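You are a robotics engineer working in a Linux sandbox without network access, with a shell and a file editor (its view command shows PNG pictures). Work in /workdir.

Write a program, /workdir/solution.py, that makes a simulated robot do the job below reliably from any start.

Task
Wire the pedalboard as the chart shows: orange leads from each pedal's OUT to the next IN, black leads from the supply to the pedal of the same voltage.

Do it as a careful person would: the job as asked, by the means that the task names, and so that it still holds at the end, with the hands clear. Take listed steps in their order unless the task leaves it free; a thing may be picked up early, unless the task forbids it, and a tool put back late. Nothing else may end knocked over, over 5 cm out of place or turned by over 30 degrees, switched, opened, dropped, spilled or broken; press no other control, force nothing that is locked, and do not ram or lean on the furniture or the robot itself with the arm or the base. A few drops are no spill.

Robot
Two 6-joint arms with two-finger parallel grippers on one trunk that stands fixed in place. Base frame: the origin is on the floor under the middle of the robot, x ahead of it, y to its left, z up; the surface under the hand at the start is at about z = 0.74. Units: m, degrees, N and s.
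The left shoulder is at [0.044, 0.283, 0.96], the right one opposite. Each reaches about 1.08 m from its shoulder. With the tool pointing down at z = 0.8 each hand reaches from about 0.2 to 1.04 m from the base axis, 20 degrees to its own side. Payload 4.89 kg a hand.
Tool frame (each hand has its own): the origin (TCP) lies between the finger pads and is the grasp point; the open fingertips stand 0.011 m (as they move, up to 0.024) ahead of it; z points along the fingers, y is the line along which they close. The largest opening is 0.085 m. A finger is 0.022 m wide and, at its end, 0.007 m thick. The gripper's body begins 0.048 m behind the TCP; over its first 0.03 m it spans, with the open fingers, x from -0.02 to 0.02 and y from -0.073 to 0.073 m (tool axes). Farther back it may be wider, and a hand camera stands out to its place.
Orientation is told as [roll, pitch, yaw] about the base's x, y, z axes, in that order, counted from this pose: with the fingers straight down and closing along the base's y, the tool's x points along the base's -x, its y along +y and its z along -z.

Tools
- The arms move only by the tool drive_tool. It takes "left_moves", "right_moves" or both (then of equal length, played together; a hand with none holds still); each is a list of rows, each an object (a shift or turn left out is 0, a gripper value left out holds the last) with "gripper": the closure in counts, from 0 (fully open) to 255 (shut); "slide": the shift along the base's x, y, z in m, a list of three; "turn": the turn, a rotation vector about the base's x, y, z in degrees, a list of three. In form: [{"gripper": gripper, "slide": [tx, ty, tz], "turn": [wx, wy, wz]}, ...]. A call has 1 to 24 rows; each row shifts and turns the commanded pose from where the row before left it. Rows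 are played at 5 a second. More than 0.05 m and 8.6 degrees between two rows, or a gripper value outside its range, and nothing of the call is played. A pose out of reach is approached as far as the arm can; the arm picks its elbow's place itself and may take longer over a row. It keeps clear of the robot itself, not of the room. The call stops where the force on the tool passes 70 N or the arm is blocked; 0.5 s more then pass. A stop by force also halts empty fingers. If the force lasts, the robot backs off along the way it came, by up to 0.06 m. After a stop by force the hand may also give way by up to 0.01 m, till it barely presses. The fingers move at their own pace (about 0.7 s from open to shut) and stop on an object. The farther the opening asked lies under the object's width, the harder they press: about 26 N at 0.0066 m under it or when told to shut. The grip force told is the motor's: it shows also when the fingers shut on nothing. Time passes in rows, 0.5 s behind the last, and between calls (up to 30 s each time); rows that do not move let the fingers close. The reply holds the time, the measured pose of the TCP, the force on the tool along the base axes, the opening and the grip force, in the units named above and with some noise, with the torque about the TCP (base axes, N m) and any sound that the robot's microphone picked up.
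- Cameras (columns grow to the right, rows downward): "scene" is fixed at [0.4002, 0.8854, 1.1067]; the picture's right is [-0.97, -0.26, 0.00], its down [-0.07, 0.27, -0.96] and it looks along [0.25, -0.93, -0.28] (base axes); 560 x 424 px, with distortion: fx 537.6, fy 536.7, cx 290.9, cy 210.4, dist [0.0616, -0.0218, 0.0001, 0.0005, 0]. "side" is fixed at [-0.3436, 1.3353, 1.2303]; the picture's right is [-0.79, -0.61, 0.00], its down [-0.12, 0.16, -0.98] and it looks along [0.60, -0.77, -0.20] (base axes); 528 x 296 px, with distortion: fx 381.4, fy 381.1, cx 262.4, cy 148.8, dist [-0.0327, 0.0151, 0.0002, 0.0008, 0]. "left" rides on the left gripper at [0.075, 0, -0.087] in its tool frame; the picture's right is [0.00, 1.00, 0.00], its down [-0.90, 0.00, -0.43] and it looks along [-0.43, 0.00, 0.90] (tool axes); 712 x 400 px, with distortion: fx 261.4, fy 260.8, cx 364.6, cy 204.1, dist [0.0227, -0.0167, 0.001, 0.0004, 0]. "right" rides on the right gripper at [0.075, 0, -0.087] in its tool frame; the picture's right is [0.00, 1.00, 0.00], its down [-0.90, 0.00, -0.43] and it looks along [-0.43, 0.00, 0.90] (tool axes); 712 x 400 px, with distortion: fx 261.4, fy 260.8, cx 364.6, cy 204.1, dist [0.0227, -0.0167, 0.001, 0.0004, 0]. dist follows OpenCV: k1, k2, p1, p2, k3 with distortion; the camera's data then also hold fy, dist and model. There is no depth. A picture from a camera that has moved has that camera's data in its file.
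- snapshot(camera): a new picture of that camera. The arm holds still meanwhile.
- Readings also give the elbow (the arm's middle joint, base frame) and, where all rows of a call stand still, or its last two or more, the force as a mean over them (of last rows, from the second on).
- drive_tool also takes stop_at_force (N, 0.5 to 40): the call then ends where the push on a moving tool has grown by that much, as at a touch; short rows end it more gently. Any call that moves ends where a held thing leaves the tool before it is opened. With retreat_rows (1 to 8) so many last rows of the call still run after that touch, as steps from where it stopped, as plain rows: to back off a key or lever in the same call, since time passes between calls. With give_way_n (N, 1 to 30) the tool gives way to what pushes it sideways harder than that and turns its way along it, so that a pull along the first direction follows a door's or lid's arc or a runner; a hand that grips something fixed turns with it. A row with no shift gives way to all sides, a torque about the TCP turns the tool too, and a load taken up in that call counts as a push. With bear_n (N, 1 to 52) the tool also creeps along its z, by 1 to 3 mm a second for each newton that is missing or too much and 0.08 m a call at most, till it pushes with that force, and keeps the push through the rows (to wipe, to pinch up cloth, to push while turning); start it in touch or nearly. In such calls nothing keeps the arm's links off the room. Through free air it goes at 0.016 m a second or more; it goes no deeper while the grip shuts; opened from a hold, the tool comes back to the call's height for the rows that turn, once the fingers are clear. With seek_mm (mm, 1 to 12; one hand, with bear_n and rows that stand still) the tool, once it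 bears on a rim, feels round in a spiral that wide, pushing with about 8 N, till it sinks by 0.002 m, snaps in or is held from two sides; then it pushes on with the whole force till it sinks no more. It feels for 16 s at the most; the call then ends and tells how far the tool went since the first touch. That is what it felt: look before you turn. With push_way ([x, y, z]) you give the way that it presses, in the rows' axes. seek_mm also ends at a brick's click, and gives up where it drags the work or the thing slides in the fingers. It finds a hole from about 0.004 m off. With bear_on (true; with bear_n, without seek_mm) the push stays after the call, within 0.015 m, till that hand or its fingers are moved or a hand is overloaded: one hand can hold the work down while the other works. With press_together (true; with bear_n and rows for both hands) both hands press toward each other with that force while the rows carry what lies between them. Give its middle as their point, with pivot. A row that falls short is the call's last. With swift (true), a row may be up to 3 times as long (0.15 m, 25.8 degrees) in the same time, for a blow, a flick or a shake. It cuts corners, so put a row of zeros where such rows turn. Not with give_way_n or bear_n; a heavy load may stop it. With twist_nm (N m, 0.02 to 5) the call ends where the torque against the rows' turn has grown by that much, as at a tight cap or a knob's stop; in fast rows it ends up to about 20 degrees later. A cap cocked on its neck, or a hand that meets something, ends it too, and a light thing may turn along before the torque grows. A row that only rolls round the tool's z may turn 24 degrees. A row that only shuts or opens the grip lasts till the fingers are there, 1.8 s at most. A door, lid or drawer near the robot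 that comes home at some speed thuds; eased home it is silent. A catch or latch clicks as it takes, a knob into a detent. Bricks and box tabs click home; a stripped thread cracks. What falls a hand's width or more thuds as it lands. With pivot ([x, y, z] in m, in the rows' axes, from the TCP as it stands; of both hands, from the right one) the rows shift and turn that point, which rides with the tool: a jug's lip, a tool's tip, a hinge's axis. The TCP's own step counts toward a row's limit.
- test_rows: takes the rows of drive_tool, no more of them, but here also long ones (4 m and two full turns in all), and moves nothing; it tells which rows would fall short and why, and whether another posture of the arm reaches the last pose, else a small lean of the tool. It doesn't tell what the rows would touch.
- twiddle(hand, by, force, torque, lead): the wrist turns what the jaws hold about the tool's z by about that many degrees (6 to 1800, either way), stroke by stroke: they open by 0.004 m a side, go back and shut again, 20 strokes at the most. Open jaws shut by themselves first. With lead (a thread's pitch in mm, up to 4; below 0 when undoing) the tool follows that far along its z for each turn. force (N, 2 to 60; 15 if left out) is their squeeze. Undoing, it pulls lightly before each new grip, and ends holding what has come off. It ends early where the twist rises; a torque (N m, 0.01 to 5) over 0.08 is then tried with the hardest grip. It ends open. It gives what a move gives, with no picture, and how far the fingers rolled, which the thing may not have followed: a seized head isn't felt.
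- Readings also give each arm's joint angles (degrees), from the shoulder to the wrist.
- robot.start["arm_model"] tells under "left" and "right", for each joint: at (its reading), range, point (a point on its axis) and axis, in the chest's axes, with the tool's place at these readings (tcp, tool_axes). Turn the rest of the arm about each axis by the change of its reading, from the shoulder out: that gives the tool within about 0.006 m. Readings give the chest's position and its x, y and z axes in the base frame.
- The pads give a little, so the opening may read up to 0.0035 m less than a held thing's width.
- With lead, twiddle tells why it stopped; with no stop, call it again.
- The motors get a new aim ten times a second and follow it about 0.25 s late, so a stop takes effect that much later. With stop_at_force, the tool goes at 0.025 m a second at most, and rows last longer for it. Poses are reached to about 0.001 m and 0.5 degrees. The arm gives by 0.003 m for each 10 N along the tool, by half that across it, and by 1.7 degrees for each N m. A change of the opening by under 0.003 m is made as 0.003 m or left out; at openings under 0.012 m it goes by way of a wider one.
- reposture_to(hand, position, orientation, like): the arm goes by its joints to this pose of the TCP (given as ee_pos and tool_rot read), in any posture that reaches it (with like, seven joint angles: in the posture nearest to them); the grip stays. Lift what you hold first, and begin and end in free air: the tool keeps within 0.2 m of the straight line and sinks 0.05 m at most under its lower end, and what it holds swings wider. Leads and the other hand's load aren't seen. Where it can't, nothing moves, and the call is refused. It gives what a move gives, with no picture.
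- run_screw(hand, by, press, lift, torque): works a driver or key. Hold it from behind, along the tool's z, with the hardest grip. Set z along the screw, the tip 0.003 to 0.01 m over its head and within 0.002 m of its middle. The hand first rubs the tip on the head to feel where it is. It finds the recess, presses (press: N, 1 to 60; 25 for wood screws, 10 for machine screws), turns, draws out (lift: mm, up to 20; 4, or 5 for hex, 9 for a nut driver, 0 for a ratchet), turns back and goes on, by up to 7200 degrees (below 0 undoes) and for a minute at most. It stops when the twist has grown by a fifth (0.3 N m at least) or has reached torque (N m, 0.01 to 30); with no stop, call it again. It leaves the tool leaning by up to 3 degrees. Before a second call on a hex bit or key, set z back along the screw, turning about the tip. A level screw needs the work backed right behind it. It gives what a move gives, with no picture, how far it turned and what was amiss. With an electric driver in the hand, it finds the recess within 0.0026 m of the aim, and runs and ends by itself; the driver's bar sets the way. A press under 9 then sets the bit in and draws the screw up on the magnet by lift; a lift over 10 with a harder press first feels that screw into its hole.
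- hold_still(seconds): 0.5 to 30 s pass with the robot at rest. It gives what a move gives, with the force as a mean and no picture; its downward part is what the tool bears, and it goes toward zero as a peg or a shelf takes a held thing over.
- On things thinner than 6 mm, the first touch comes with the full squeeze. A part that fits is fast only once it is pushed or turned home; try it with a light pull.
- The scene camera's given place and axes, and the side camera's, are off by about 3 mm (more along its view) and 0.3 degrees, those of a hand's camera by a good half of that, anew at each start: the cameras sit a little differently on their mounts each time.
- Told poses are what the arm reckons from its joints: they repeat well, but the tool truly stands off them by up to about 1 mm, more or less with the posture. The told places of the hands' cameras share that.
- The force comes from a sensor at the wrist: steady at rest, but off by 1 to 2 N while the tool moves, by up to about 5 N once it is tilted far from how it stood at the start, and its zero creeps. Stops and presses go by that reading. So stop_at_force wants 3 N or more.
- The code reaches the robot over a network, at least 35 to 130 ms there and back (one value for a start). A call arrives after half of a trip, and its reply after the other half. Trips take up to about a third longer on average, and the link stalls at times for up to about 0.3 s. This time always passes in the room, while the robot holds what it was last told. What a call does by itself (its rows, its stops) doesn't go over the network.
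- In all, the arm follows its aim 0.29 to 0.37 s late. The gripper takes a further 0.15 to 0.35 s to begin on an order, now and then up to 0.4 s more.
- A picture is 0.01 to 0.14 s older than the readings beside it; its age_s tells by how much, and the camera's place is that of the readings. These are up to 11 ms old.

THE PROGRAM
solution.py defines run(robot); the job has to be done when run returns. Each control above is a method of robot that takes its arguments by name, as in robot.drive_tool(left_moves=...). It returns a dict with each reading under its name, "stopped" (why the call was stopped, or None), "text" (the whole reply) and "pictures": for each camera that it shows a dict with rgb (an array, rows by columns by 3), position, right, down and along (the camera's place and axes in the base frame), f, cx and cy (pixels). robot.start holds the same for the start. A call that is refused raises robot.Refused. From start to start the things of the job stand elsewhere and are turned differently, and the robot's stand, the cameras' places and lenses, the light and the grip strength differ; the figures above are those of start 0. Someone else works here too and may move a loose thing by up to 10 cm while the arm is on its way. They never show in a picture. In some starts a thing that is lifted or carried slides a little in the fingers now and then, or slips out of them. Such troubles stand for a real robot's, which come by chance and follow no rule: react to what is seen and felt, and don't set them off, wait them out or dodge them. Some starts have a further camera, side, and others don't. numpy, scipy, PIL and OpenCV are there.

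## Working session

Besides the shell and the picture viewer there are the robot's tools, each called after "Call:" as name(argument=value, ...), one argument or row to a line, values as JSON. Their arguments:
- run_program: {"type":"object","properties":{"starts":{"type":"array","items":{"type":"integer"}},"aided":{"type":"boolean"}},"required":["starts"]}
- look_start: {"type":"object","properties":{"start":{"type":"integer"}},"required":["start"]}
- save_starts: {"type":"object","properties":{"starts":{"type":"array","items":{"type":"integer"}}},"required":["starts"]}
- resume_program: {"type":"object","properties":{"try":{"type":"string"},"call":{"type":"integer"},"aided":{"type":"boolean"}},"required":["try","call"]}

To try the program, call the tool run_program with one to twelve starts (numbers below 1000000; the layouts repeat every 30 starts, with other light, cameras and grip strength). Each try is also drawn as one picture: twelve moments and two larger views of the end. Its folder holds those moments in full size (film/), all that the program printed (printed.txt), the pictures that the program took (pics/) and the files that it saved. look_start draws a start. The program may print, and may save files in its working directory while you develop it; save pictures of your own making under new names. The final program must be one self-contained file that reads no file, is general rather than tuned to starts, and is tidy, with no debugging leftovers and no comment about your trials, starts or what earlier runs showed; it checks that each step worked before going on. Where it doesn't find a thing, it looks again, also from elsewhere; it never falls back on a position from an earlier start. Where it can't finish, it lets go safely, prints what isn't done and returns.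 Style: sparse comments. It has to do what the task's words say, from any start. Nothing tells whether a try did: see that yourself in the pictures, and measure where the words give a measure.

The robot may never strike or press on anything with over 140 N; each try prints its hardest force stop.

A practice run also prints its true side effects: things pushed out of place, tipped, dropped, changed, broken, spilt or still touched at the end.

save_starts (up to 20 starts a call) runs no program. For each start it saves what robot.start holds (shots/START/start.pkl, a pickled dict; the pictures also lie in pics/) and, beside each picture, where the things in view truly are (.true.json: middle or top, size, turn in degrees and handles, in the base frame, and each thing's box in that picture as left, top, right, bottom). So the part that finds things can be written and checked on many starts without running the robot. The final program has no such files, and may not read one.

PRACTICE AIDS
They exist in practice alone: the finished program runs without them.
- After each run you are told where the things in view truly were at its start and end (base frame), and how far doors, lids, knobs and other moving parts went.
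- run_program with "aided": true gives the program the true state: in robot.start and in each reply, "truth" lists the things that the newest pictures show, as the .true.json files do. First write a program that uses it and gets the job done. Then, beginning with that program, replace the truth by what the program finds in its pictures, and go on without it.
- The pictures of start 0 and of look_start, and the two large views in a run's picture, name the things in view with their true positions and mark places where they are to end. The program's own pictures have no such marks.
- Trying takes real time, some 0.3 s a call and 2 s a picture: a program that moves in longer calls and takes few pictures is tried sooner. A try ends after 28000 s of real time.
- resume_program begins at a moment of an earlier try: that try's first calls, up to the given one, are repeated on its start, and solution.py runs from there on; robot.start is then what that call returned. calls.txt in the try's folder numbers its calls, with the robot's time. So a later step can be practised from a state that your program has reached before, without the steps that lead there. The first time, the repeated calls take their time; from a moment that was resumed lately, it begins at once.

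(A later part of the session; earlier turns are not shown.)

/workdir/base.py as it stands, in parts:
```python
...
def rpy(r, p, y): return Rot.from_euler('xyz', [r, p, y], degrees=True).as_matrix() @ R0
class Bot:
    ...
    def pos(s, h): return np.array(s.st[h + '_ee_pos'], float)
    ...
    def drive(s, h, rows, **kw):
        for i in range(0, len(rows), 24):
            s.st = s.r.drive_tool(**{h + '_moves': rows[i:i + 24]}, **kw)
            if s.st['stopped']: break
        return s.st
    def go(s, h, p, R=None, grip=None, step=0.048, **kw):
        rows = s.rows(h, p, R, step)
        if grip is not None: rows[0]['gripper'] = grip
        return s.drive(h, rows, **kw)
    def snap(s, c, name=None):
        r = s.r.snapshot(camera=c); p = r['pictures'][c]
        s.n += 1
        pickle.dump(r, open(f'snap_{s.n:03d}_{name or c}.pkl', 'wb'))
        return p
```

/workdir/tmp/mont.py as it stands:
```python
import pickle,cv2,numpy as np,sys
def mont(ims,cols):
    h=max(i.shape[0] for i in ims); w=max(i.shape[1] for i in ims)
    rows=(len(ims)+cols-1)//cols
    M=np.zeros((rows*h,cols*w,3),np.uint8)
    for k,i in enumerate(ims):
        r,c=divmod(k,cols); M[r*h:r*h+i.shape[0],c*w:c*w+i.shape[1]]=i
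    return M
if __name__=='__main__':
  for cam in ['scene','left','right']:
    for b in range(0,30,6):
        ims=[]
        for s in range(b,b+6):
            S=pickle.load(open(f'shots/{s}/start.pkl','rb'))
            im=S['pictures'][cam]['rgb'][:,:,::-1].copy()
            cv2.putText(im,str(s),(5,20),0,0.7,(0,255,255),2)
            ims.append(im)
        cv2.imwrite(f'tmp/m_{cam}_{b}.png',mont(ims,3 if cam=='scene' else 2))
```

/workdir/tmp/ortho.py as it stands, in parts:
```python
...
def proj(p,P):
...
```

View /workdir/tmp/a.png

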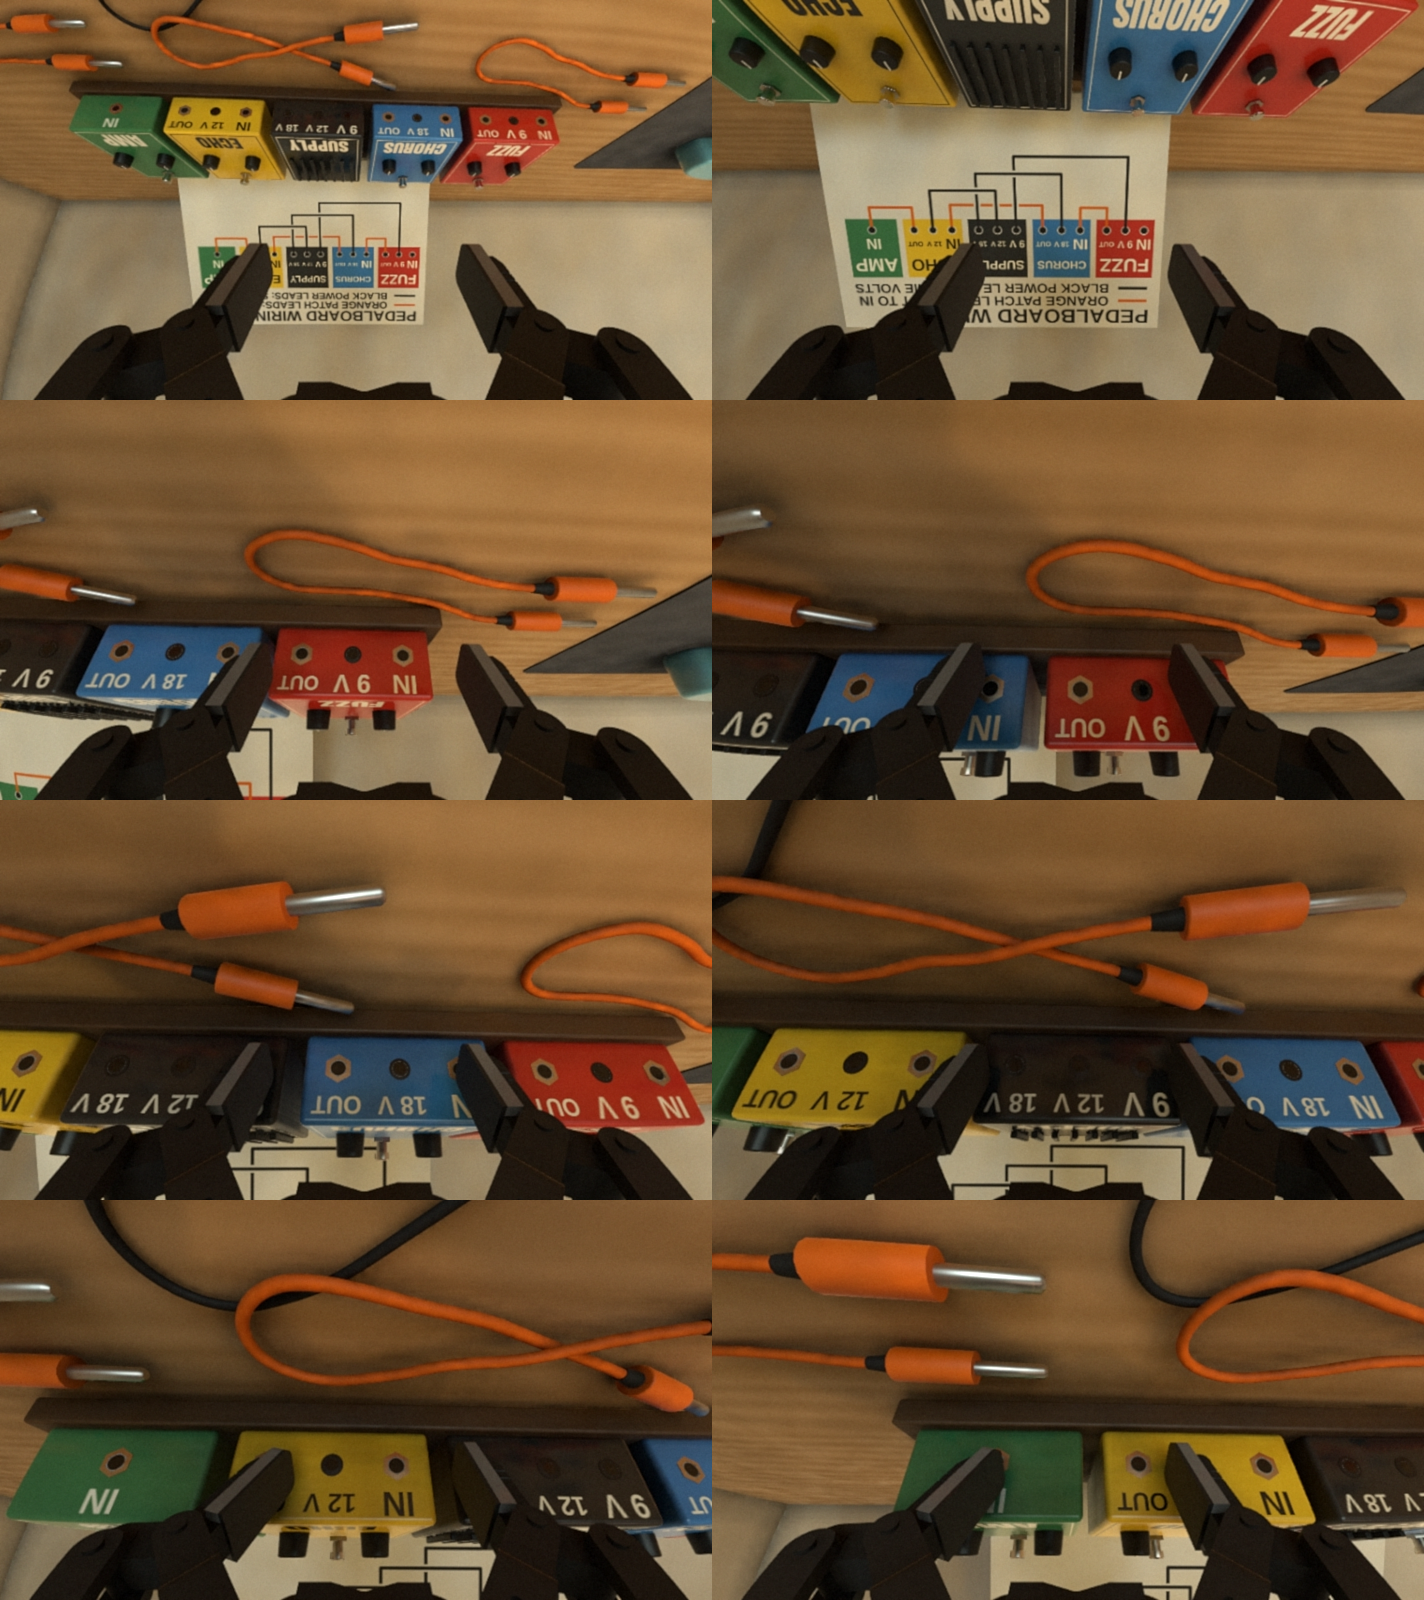

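View /workdir/tmp/b.png

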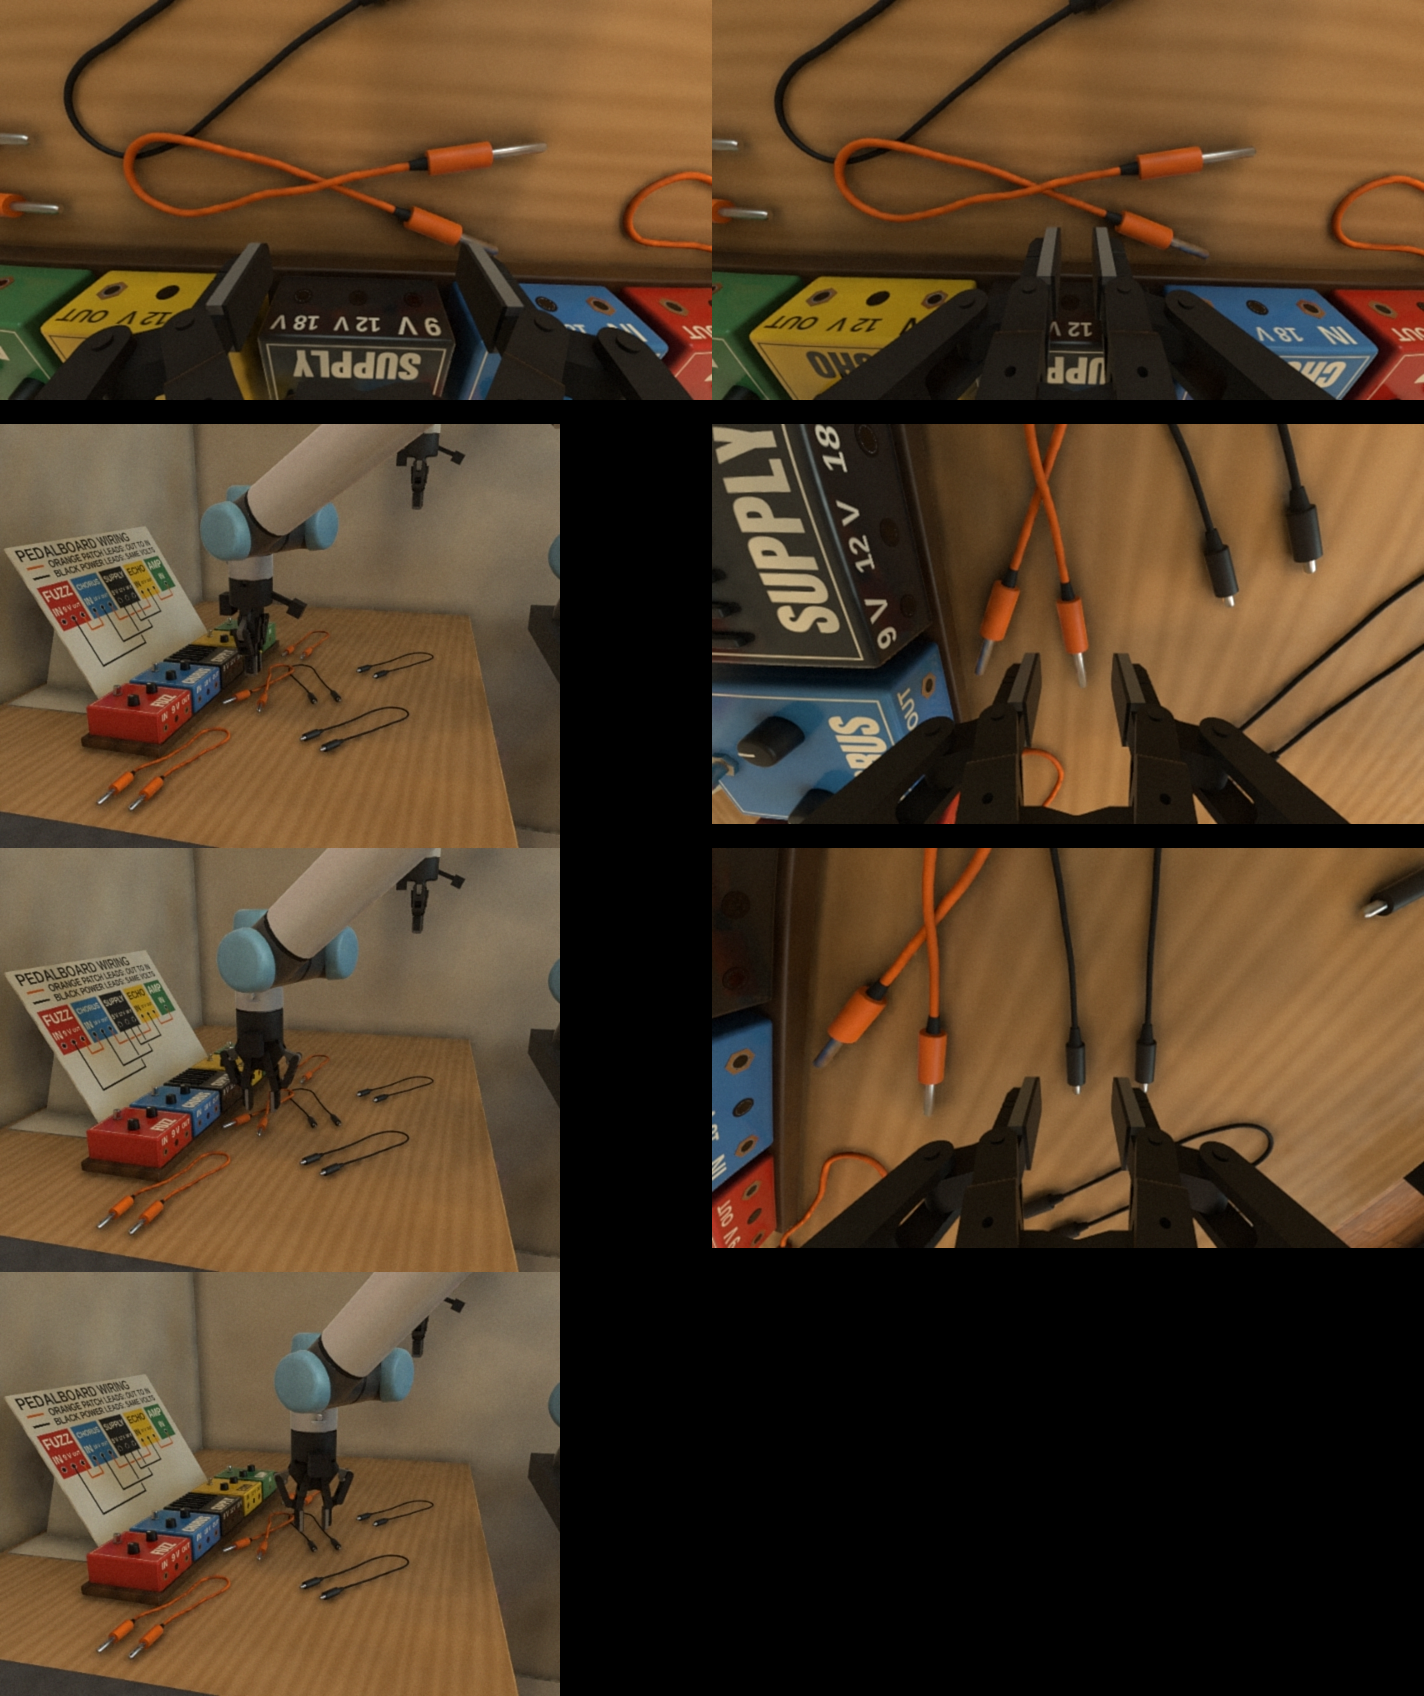

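```bash
cd /workdir; cat > tmp/cam.py <<'E'
import pickle,cv2,numpy as np,json,glob
from mont import mont
from ortho import proj
def ray(p,u,v):
    K=np.array([[p['f'],0,p['cx']],[0,p['fy'],p['cy']],[0,0,1]])
    xy=cv2.undistortPointsIter(np.array([[[u,v]]],float),K,np.array(p['dist'],float),None,None,(3,30,1e-9))[0,0]
    d=xy[0]*np.array(p['right'])+xy[1]*np.array(p['down'])+np.array(p['along'])
    return d/np.linalg.norm(d)
def tri(obs):
    A=np.zeros((3,3));b=np.zeros(3)
    for p,u,v in obs:
        d=ray(p,u,v);M=np.eye(3)-np.outer(d,d);A+=M;b+=M@p['position']
    X=np.linalg.solve(A,b)
    return X,[np.round(np.array(proj(p,X))-(u,v),1) for p,u,v in obs]
def load(run,k):
    r=pickle.load(open(glob.glob(f'/workdir/runs/{run}*/snap_{k:03d}_*.pkl')[0],'rb'))
    return list(r['pictures'].values())[0]
def plane(p,o,a,b,w,h,res):
    U,V=np.meshgrid(np.arange(w),np.arange(h))
    P=np.array(o)+res*(U[...,None]*np.array(a)+V[...,None]*np.array(b))
    u,v=proj(p,P)
    return cv2.remap(p['rgb'],u.astype('f4'),v.astype('f4'),cv2.INTER_CUBIC)
E
cd tmp; python3 - <<'E'
from cam import *
P={k:load('003',k) for k in range(1,10)}
print('fuzz out',tri([(P[2],305,254),(P[3],368,289),(P[4],544,271)]))
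print('chorus out',tri([(P[2],121,252),(P[3],146,288),(P[4],339,267),(P[5],520,268),(P[6],690,270)]))
print('echo in',tri([(P[4],27,261),(P[5],211,261),(P[6],394,264),(P[7],555,265)]))
print('echo out',tri([(P[5],78,260),(P[7],426,263),(P[8],114,294)]))
E
```

```text
fuzz out (array([0.74608578, 0.21291531, 0.77573933]), [array([-1.4,  0.1]), array([ 2.2, -0.3]), array([-0.7,  0.2])])
chorus out (array([0.73988716, 0.10590274, 0.77636388]), [array([ 0.4, -0.2]), array([ 1.6, -0.2]), array([-0.7,  1.5]), array([-2.9,  0.3]), array([ 3.6, -1.4])])
echo in (array([ 0.73561863, -0.04664891,  0.77506407]), [array([2.4, 2. ]), array([-2. ,  1.2]), array([-1.3, -0.3]), array([ 1.6, -2.8])])
echo out (array([ 0.73642532, -0.11120101,  0.77558566]), [array([2.4, 3.2]), array([-1.4,  0.1]), array([ 0.8, -3.5])])
```

```bash
cd /workdir/tmp; python3 - <<'E'
from cam import *
P={k:load('003',k) for k in range(1,10)}
a=np.array([0.7364-0.7461,-0.1112-0.2129,0]);a/=np.linalg.norm(a);print(a)
o=np.array([0.7455,0.2129,0.81])-a*0.1
ims=[]
for k in [2,3,4,5,6,7,8]:
    im=plane(P[k],o,a,[0,0,-1],1700,230,0.00033)
    im=(255*(im/255.)**0.6).astype('u1')
    ims.append(im[:,:,::-1])
cv2.imwrite('a.png',mont(ims,1))
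E
```

```text
[-0.02991564 -0.99955243  0.        ]
```

View /workdir/tmp/a.png

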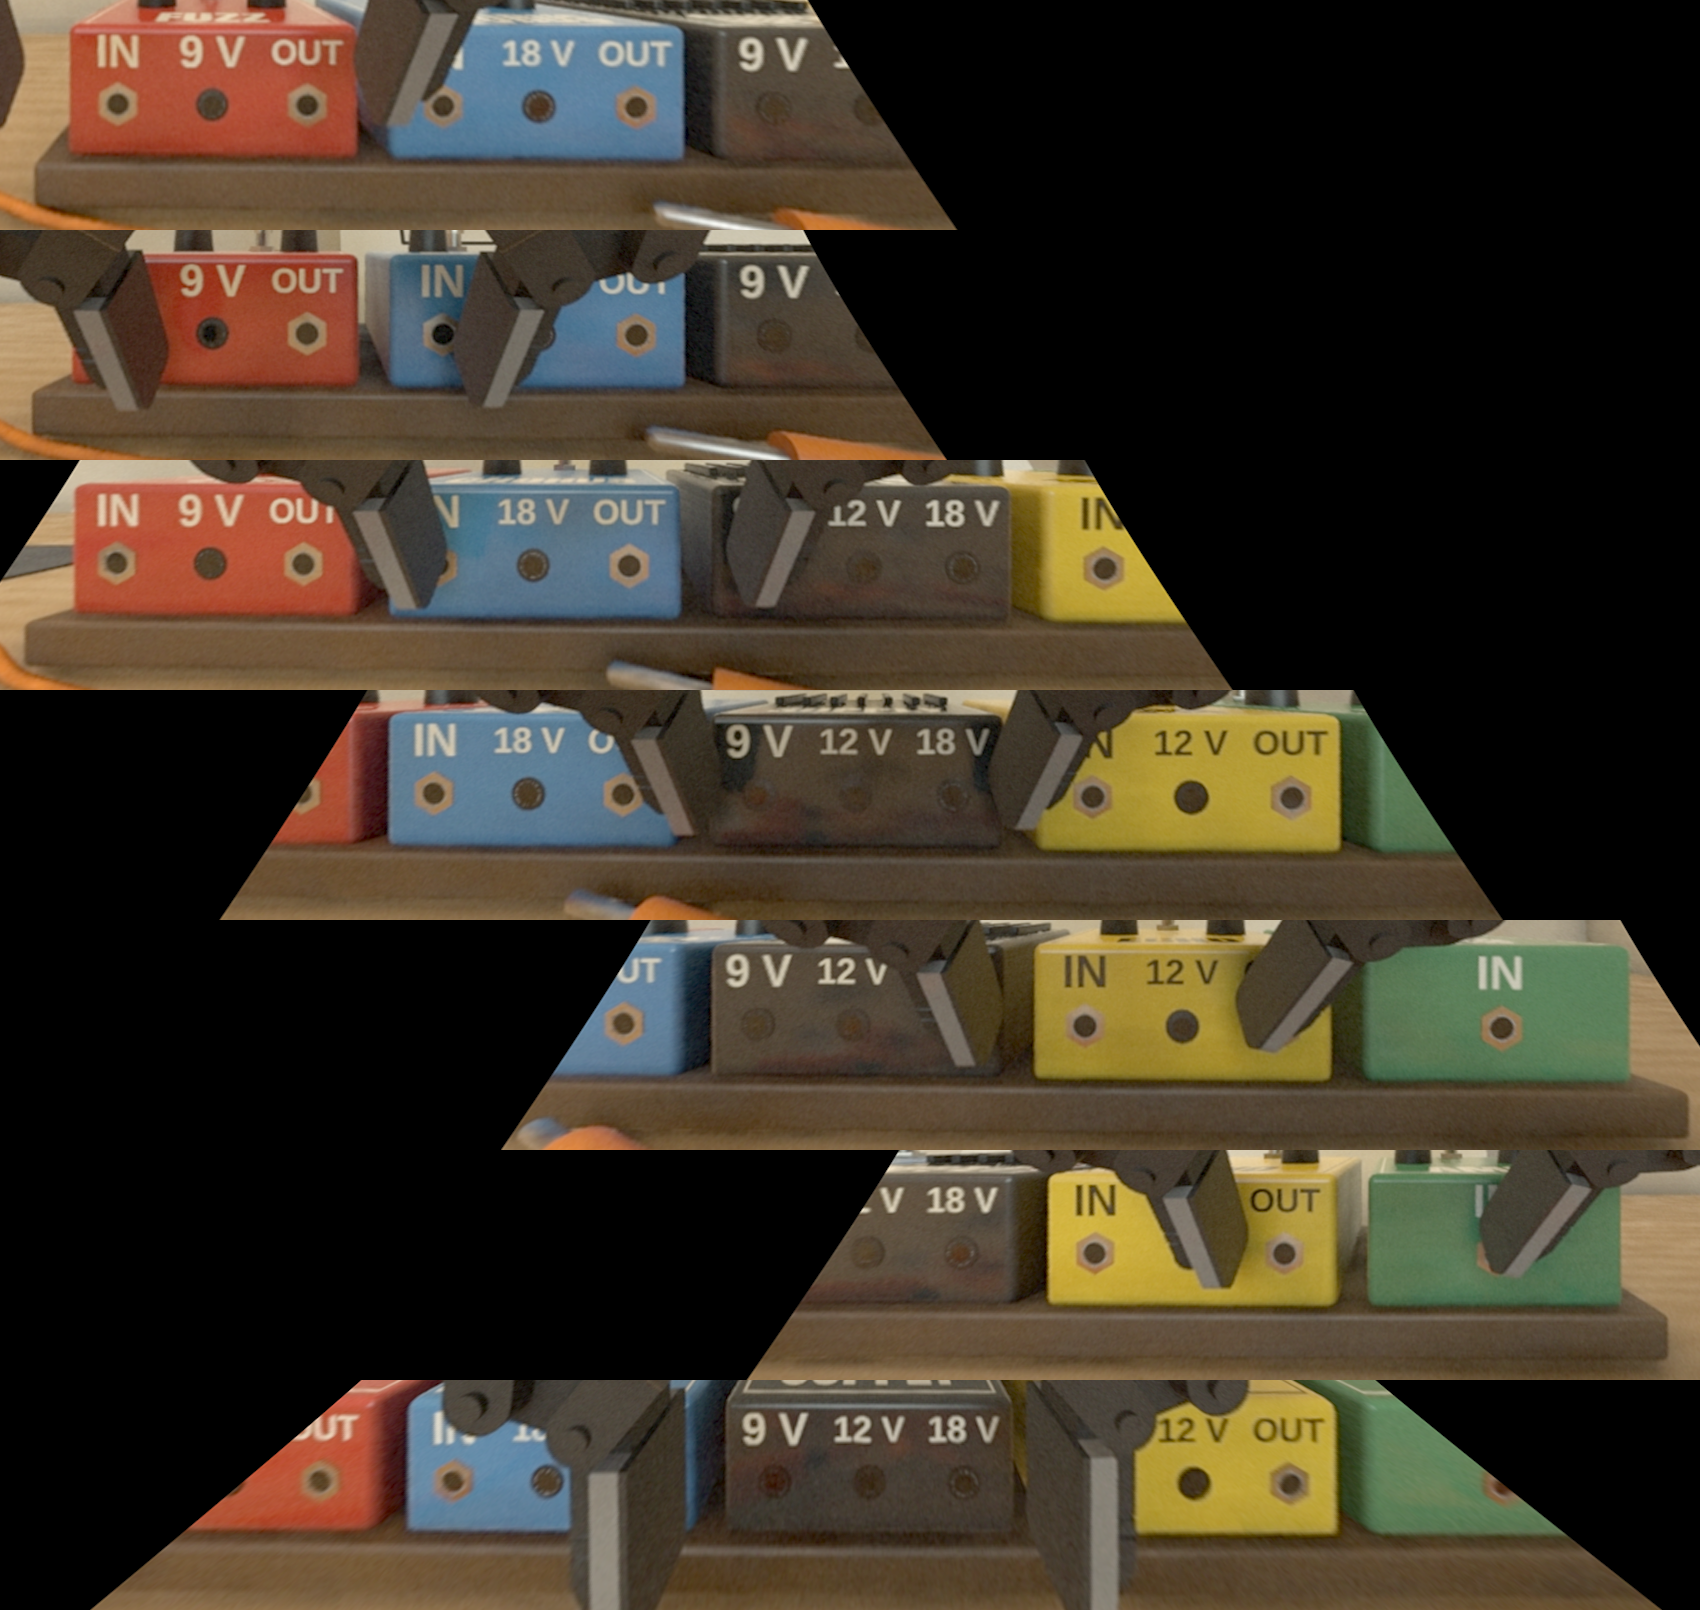

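```bash
cd /workdir/tmp; python3 - <<'E'
from cam import *
ims=[]
for k in [8,11,13]:
    p=load('003',k)
    im=plane(p,[0.74,0.14,0.7465],[0,-1,0],[-1,0,0],560,880,0.00025)
    ims.append(im[:,:,::-1].copy())
    for i in range(0,880,40): cv2.line(ims[-1],(0,i),(8,i),(255,255,255)); cv2.line(ims[-1],(i,0),(i,8),(255,255,255))
cv2.imwrite('a.png',mont(ims,3))
E
```

```text
(no output)
```

View /workdir/tmp/a.png

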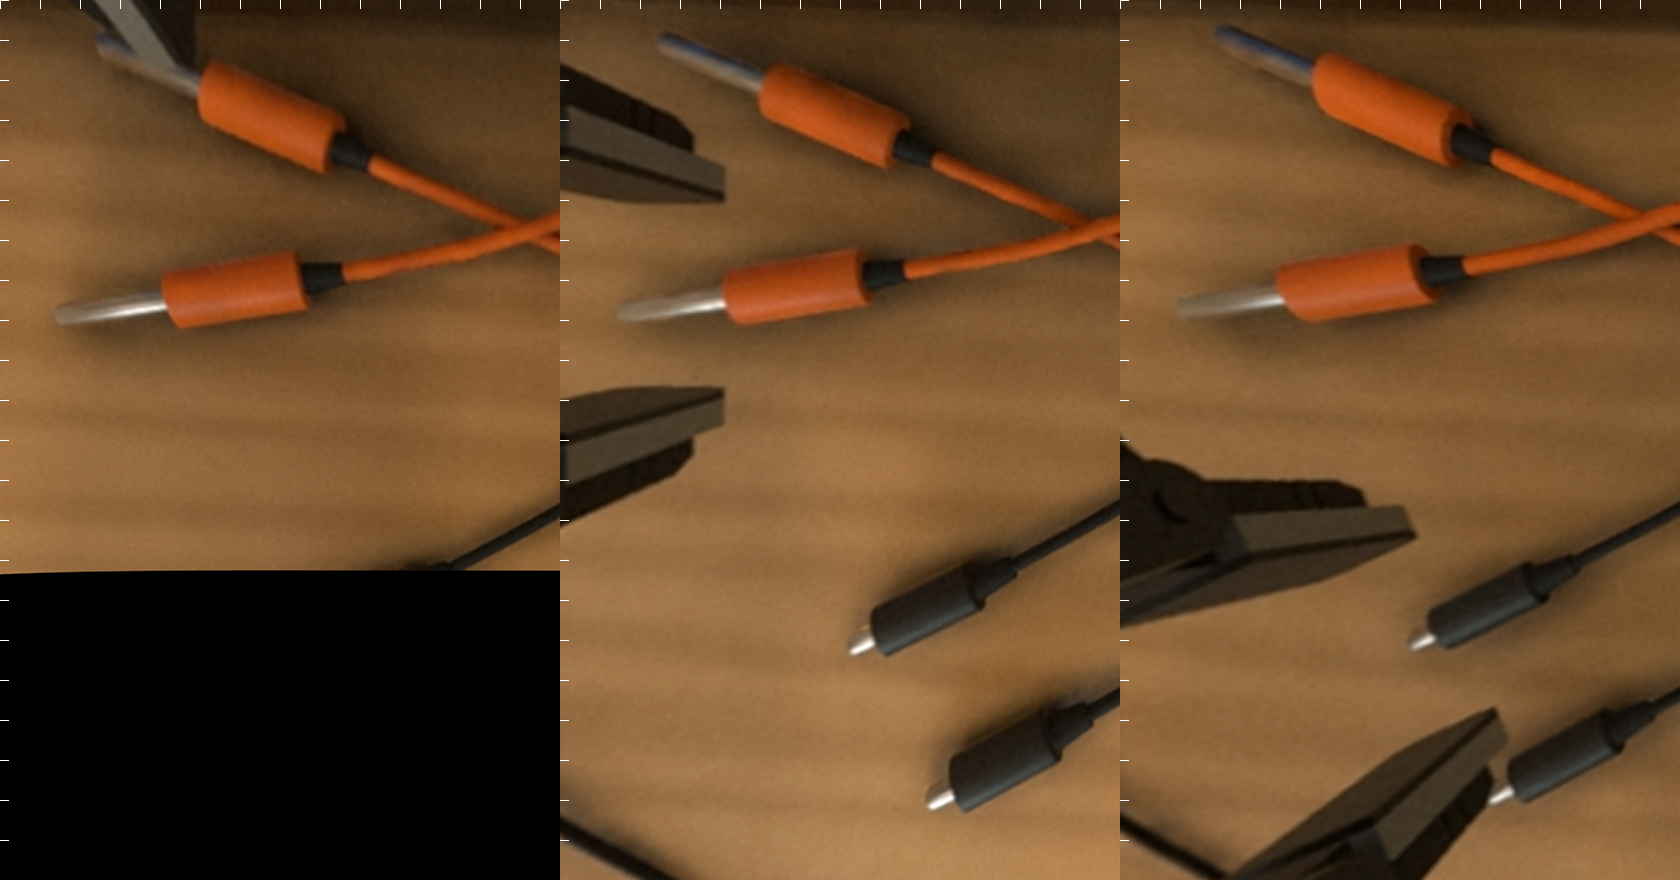

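```bash
cd /workdir; cat base.py > solution.py; cat >> solution.py <<'E'
def show(tag, r, h='left'):
    print(tag, r['clock'], r[h+'_ee_pos'], r[h+'_tool_rot'], 'F', r[h+'_ft_force'], 'T', r[h+'_wrist_torque'], 'w', r[h+'_grip_width'], r[h+'_grasp_force'], r['stopped'], [l for l in r['text'].split('\n') if not l.startswith(('left','right','chest','clock'))])
def run(robot):
    b = Bot(robot)
    Z=[{}]
    L='left'
    b.go('right', [0.68, -0.12, 0.80], rpy(0,-45,75), grip=0)
    show('a', b.go(L, [0.60, 0.30, 0.80], rpy(0,0,0), grip=170))
    show('still', b.drive(L, Z*2))
    show('touch', b.go(L, [0.60, 0.30, 0.745], stop_at_force=4))
    show('still', b.drive(L, Z*2))
    show('up', b.go(L, [0.60, 0.30, 0.80], grip=213))
    show('still', b.drive(L, Z*2))
    show('touch', b.go(L, [0.60, 0.30, 0.745], stop_at_force=4))
    show('still', b.drive(L, Z*2))
    show('up', b.go(L, [0.60, 0.30, 0.82], grip=170))
    show('over', b.go(L, [0.6664, 0.080, 0.81], rpy(0,0,98)))
    show('still', b.drive(L, Z*2)); b.snap(L)
    show('down', b.go(L, [0.6664, 0.080, 0.7655], rpy(0,0,98), stop_at_force=5)); b.snap(L)
    show('shut', b.drive(L, [{'gripper':255}]+Z*3)); b.snap(L); b.snap('right')
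    show('lift', b.go(L, [0.6664, 0.080, 0.83], step=0.02)); b.snap(L); b.snap('right')
    show('turn', b.go(L, [0.66, 0.106, 0.83], rpy(0,0,-1.7))); b.snap(L); b.snap('right')
    show('pre', b.go(L, [0.685, 0.107, 0.794], rpy(0,0,-1.7), step=0.02))
    show('still', b.drive(L, Z*2)); b.snap(L); b.snap('right'); b.snap('scene')
    show('touch', b.go(L, [0.725, 0.106, 0.794], stop_at_force=4))
    show('still', b.drive(L, Z*2)); b.snap(L); b.snap('right')
    show('seek', b.drive(L, Z*2, bear_n=20, seek_mm=5, push_way=[1,-0.03,0])); b.snap(L); b.snap('right')
    show('still', b.drive(L, Z*2))
    show('open', b.drive(L, [{'gripper':185}]+Z*2)); b.snap(L); b.snap('right')
    show('up', b.go(L, b.pos(L)+[0,0,0.06], step=0.02)); b.snap(L); b.snap('right'); b.snap('scene')
E
```

```text
(no output)
```

Call:
run_program(
  starts=[0],
  aided=true,
)

```text
start 0: the program ran to its end; ended at 47 s after 44 calls; force stops 0; side effects: pedals is still touched; picture: runs/004_start0/film.png
truly, at the start (base frame, m): patch lead middle [0.714, 0.265, 0.743]; patch plug middle [0.716, 0.38, 0.747], turned 1.0 degrees; patch plug middle [0.758, 0.378, 0.747], turned 4.0 degrees; patch lead middle [0.679, -0.027, 0.748]; patch plug middle [0.665, 0.09, 0.747], turned -170.0 degrees; patch plug middle [0.712, 0.08, 0.748], turned 173.0 degrees; patch lead middle [0.666, -0.303, 0.743]; patch plug middle [0.654, -0.185, 0.747], turned 3.0 degrees; patch plug middle [0.696, -0.188, 0.747], turned 142.0 degrees; power lead middle [0.48, 0.108, 0.743]; power plug middle [0.524, 0.207, 0.746], turned -9.0 degrees; power plug middle [0.559, 0.183, 0.746], turned -30.0 degrees; power lead middle [0.62, -0.055, 0.743]; power plug middle [0.55, 0.029,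 0.746], turned 40.0 degrees; power plug middle [0.587, 0.048, 0.746], turned -162.0 degrees; power lead middle [0.444, -0.201, 0.743]
truly, at the end (base frame, m): patch lead middle [0.714, 0.265, 0.743]; patch plug middle [0.716, 0.38, 0.747], turned 1.0 degrees; patch plug middle [0.758, 0.378, 0.747], turned 4.0 degrees; patch lead middle [0.6, 0.124, 0.755]; patch plug middle [0.723, 0.107, 0.776], turned 90.0 degrees; patch plug middle [0.703, 0.118, 0.747], turned 65.0 degrees; patch lead middle [0.666, -0.303, 0.743]; patch plug middle [0.654, -0.185, 0.747], turned 3.0 degrees; patch plug middle [0.696, -0.188, 0.747], turned 142.0 degrees; power lead middle [0.48, 0.108, 0.743]; power plug middle [0.524, 0.207, 0.746], turned -9.0 degrees; power plug middle [0.559, 0.183, 0.746], turned -30.0 degrees; power lead middle [0.62, -0.055, 0.743]; power plug middle [0.55, 0.029, 0.746], turned 52.0 degrees; power plug middle [0.587, 0.048, 0.746], turned 172.0 degrees; power lead middle [0.444, -0.201, 0.743]
 as far along as the tool got"]
still 15.7 [0.6001, 0.3, 0.7643] [0.1, -0.1, 0.0] F [-0.4, -0.3, 0.4] T [0.05, -0.06, 0.02] w 0.0136 0.1 None []
up 17.3 [0.6003, 0.3, 0.8197] [0.1, -0.1, 0.0] F [-0.3, -0.3, 0.0] T [0.05, -0.05, 0.0] w 0.0284 0.0 None []
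over 20.4 [0.6658, 0.0801, 0.81] [0.1, -0.1, 98.2] F [-0.3, 0.1, -0.1] T [0.0, -0.05, 0.01] w 0.0284 0.1 None []
still 21.4 [0.666, 0.0805, 0.8103] [0.1, 0.1, 98.1] F [-0.5, 0.1, -0.1] T [0.0, -0.08, 0.01] w 0.0284 0.1 None []
down 23.9 [0.6662, 0.0796, 0.7652] [-0.4, 0.0, 98.1] F [-0.1, -0.3, 0.3] T [0.07, -0.01, 0.03] w 0.0284 0.1 None []
shut 25.8 [0.6662, 0.0796, 0.7653] [-0.4, 0.0, 98.1] F [0.1, -0.2, 0.3] T [0.04, 0.01, 0.02] w 0.014 26.0 None []
lift 27.4 [0.6663, 0.0799, 0.8302] [-0.4, 0.0, 98.1] F [-0.2, -0.3, -0.2] T [0.04, -0.05, 0.01] w 0.014 25.6 None []
turn 30.6 [0.6604, 0.1071, 0.8302] [0.2, -0.3, -1.6] F [-0.1, -0.5, -0.2] T [0.07, -0.03, 0.03] w 0.014 25.2 None []
pre 31.9 [0.6848, 0.1068, 0.7939] [0.0, 0.2, -2.0] F [-0.3, -0.2, -0.2] T [0.02, -0.05, 0.04] w 0.0136 25.6 None []
still 33.0 [0.6847, 0.1067, 0.794] [0.0, 0.2, -2.0] F [-0.4, -0.1, 0.0] T [0.01, -0.06, 0.04] w 0.0136 25.4 None []
touch 34.8 [0.6961, 0.107, 0.7939] [0.0, 0.1, -1.9] F [-0.4, -0.1, 0.4] T [0.08, -0.01, 0.04] w 0.014 26.0 stopped in row 1 (left hand): the force on the tool changed by as much as was asked; the commanded pose now lies on the row's line, as far along as the tool got ["stopped in row 1 (left hand): the force on the tool changed by as much as was asked; the commanded pose now lies on the row's line, as far along as the tool got"]
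still 35.9 [0.6961, 0.1071, 0.7939] [0.0, 0.1, -2.0] F [-0.2, 0.2, 0.8] T [0.02, -0.01, 0.04] w 0.014 25.7 None []
seek 42.6 [0.7144, 0.1069, 0.7948] [0.7, 2.7, -2.4] F [-1.7, 0.9, 0.0] T [0.02, -0.16, 0.03] w 0.0136 25.5 stopped in row 2 (left hand): it sank and bears again, or is held from two sides; the commanded pose is now the measured one ['the left tool went since the first touch: [0.0096, 0.0002, 0.0005]', 'stopped in row 2 (left hand): it sank and bears again, or is held from two sides; the commanded pose is now the measured one']
still 43.8 [0.7144, 0.1069, 0.7948] [0.7, 2.7, -2.4] F [-0.8, 0.2, -0.9] T [0.02, -0.15, 0.04] w 0.0136 25.5 None []
open 45.3 [0.7143, 0.1069, 0.7949] [0.7, 2.7, -2.4] F [-0.6, 0.0, 0.1] T [0.0, -0.09, 0.01] w 0.0236 0.1 None []
up 46.6 [0.7148, 0.1072, 0.8548] [0.6, 2.7, -2.4] F [-0.3, -0.2, -0.2] T [0.04, -0.05, 0.01] w 0.0236 0.1 None []
```

```bash
cd /workdir; head -12 runs/004_start0/printed.txt | cut -c1-250; cat > tmp/pics.py <<'E'
import sys,cv2,glob
from mont import mont
run=glob.glob(f'/workdir/runs/{sys.argv[1]}*')[0]
fs=[f for f in sorted(glob.glob(run+'/pics/*.png')) if '/000_' not in f]
a,b=int(sys.argv[2]),int(sys.argv[3]); cols=int(sys.argv[4]) if len(sys.argv)>4 else 2
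ims=[]
for k,f in list(enumerate(fs))[a:b]:
    im=cv2.imread(f)
    if 'left' in f or 'right' in f: im=im[::-1,::-1].copy()
    im=(255*(im/255.)**0.75).astype('u1')
    cv2.putText(im,f'{k} '+f.split('/')[-1],(5,15),0,0.5,(0,255,255),1); ims.append(im)
print(len(fs))
cv2.imwrite('/workdir/tmp/a.png',mont(ims,cols))
E
python3 tmp/pics.py 004 2 20 3
```

```text
a 5.1 [0.5996, 0.3, 0.7995] [0.0, 0.0, 0.0] F [-0.1, 0.0, 0.4] T [0.01, -0.02, 0.02] w 0.0288 0.1 None []
still 6.1 [0.5996, 0.2999, 0.7997] [0.1, -0.1, 0.0] F [-0.1, -0.1, 0.3] T [0.02, -0.02, 0.02] w 0.0288 0.2 None []
touch 8.6 [0.6001, 0.3002, 0.7638] [0.0, -0.1, 0.0] F [-0.2, -0.2, 0.8] T [0.04, -0.06, 0.02] w 0.0284 0.0 stopped in row 2 (left hand): the force on the tool changed by as much as was asked; the commanded pose now lies on the row's line, as far alon
still 9.7 [0.6001, 0.3002, 0.7638] [0.1, -0.1, 0.0] F [-0.4, -0.1, 0.8] T [0.04, -0.07, 0.03] w 0.0284 0.1 None []
up 11.1 [0.5995, 0.2996, 0.7999] [0.1, -0.1, 0.0] F [-0.1, 0.0, 0.0] T [0.01, -0.04, -0.01] w 0.0136 0.0 None []
still 12.2 [0.5996, 0.2996, 0.7998] [0.1, -0.1, 0.0] F [-0.2, -0.1, -0.2] T [0.03, -0.04, -0.01] w 0.0136 0.1 None []
touch 14.6 [0.6003, 0.3, 0.7643] [0.0, -0.1, 0.0] F [-0.2, -0.1, 1.5] T [0.02, -0.08, 0.01] w 0.0136 0.1 stopped in row 2 (left hand): the force on the tool changed by as much as was asked; the commanded pose now lies on the row's line, as far along 
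still 15.7 [0.6001, 0.3, 0.7643] [0.1, -0.1, 0.0] F [-0.4, -0.3, 0.4] T [0.05, -0.06, 0.02] w 0.0136 0.1 None []
up 17.3 [0.6003, 0.3, 0.8197] [0.1, -0.1, 0.0] F [-0.3, -0.3, 0.0] T [0.05, -0.05, 0.0] w 0.0284 0.0 None []
over 20.4 [0.6658, 0.0801, 0.81] [0.1, -0.1, 98.2] F [-0.3, 0.1, -0.1] T [0.0, -0.05, 0.01] w 0.0284 0.1 None []
still 21.4 [0.666, 0.0805, 0.8103] [0.1, 0.1, 98.1] F [-0.5, 0.1, -0.1] T [0.0, -0.08, 0.01] w 0.0284 0.1 None []
down 23.9 [0.6662, 0.0796, 0.7652] [-0.4, 0.0, 98.1] F [-0.1, -0.3, 0.3] T [0.07, -0.01, 0.03] w 0.0284 0.1 None []
20
```

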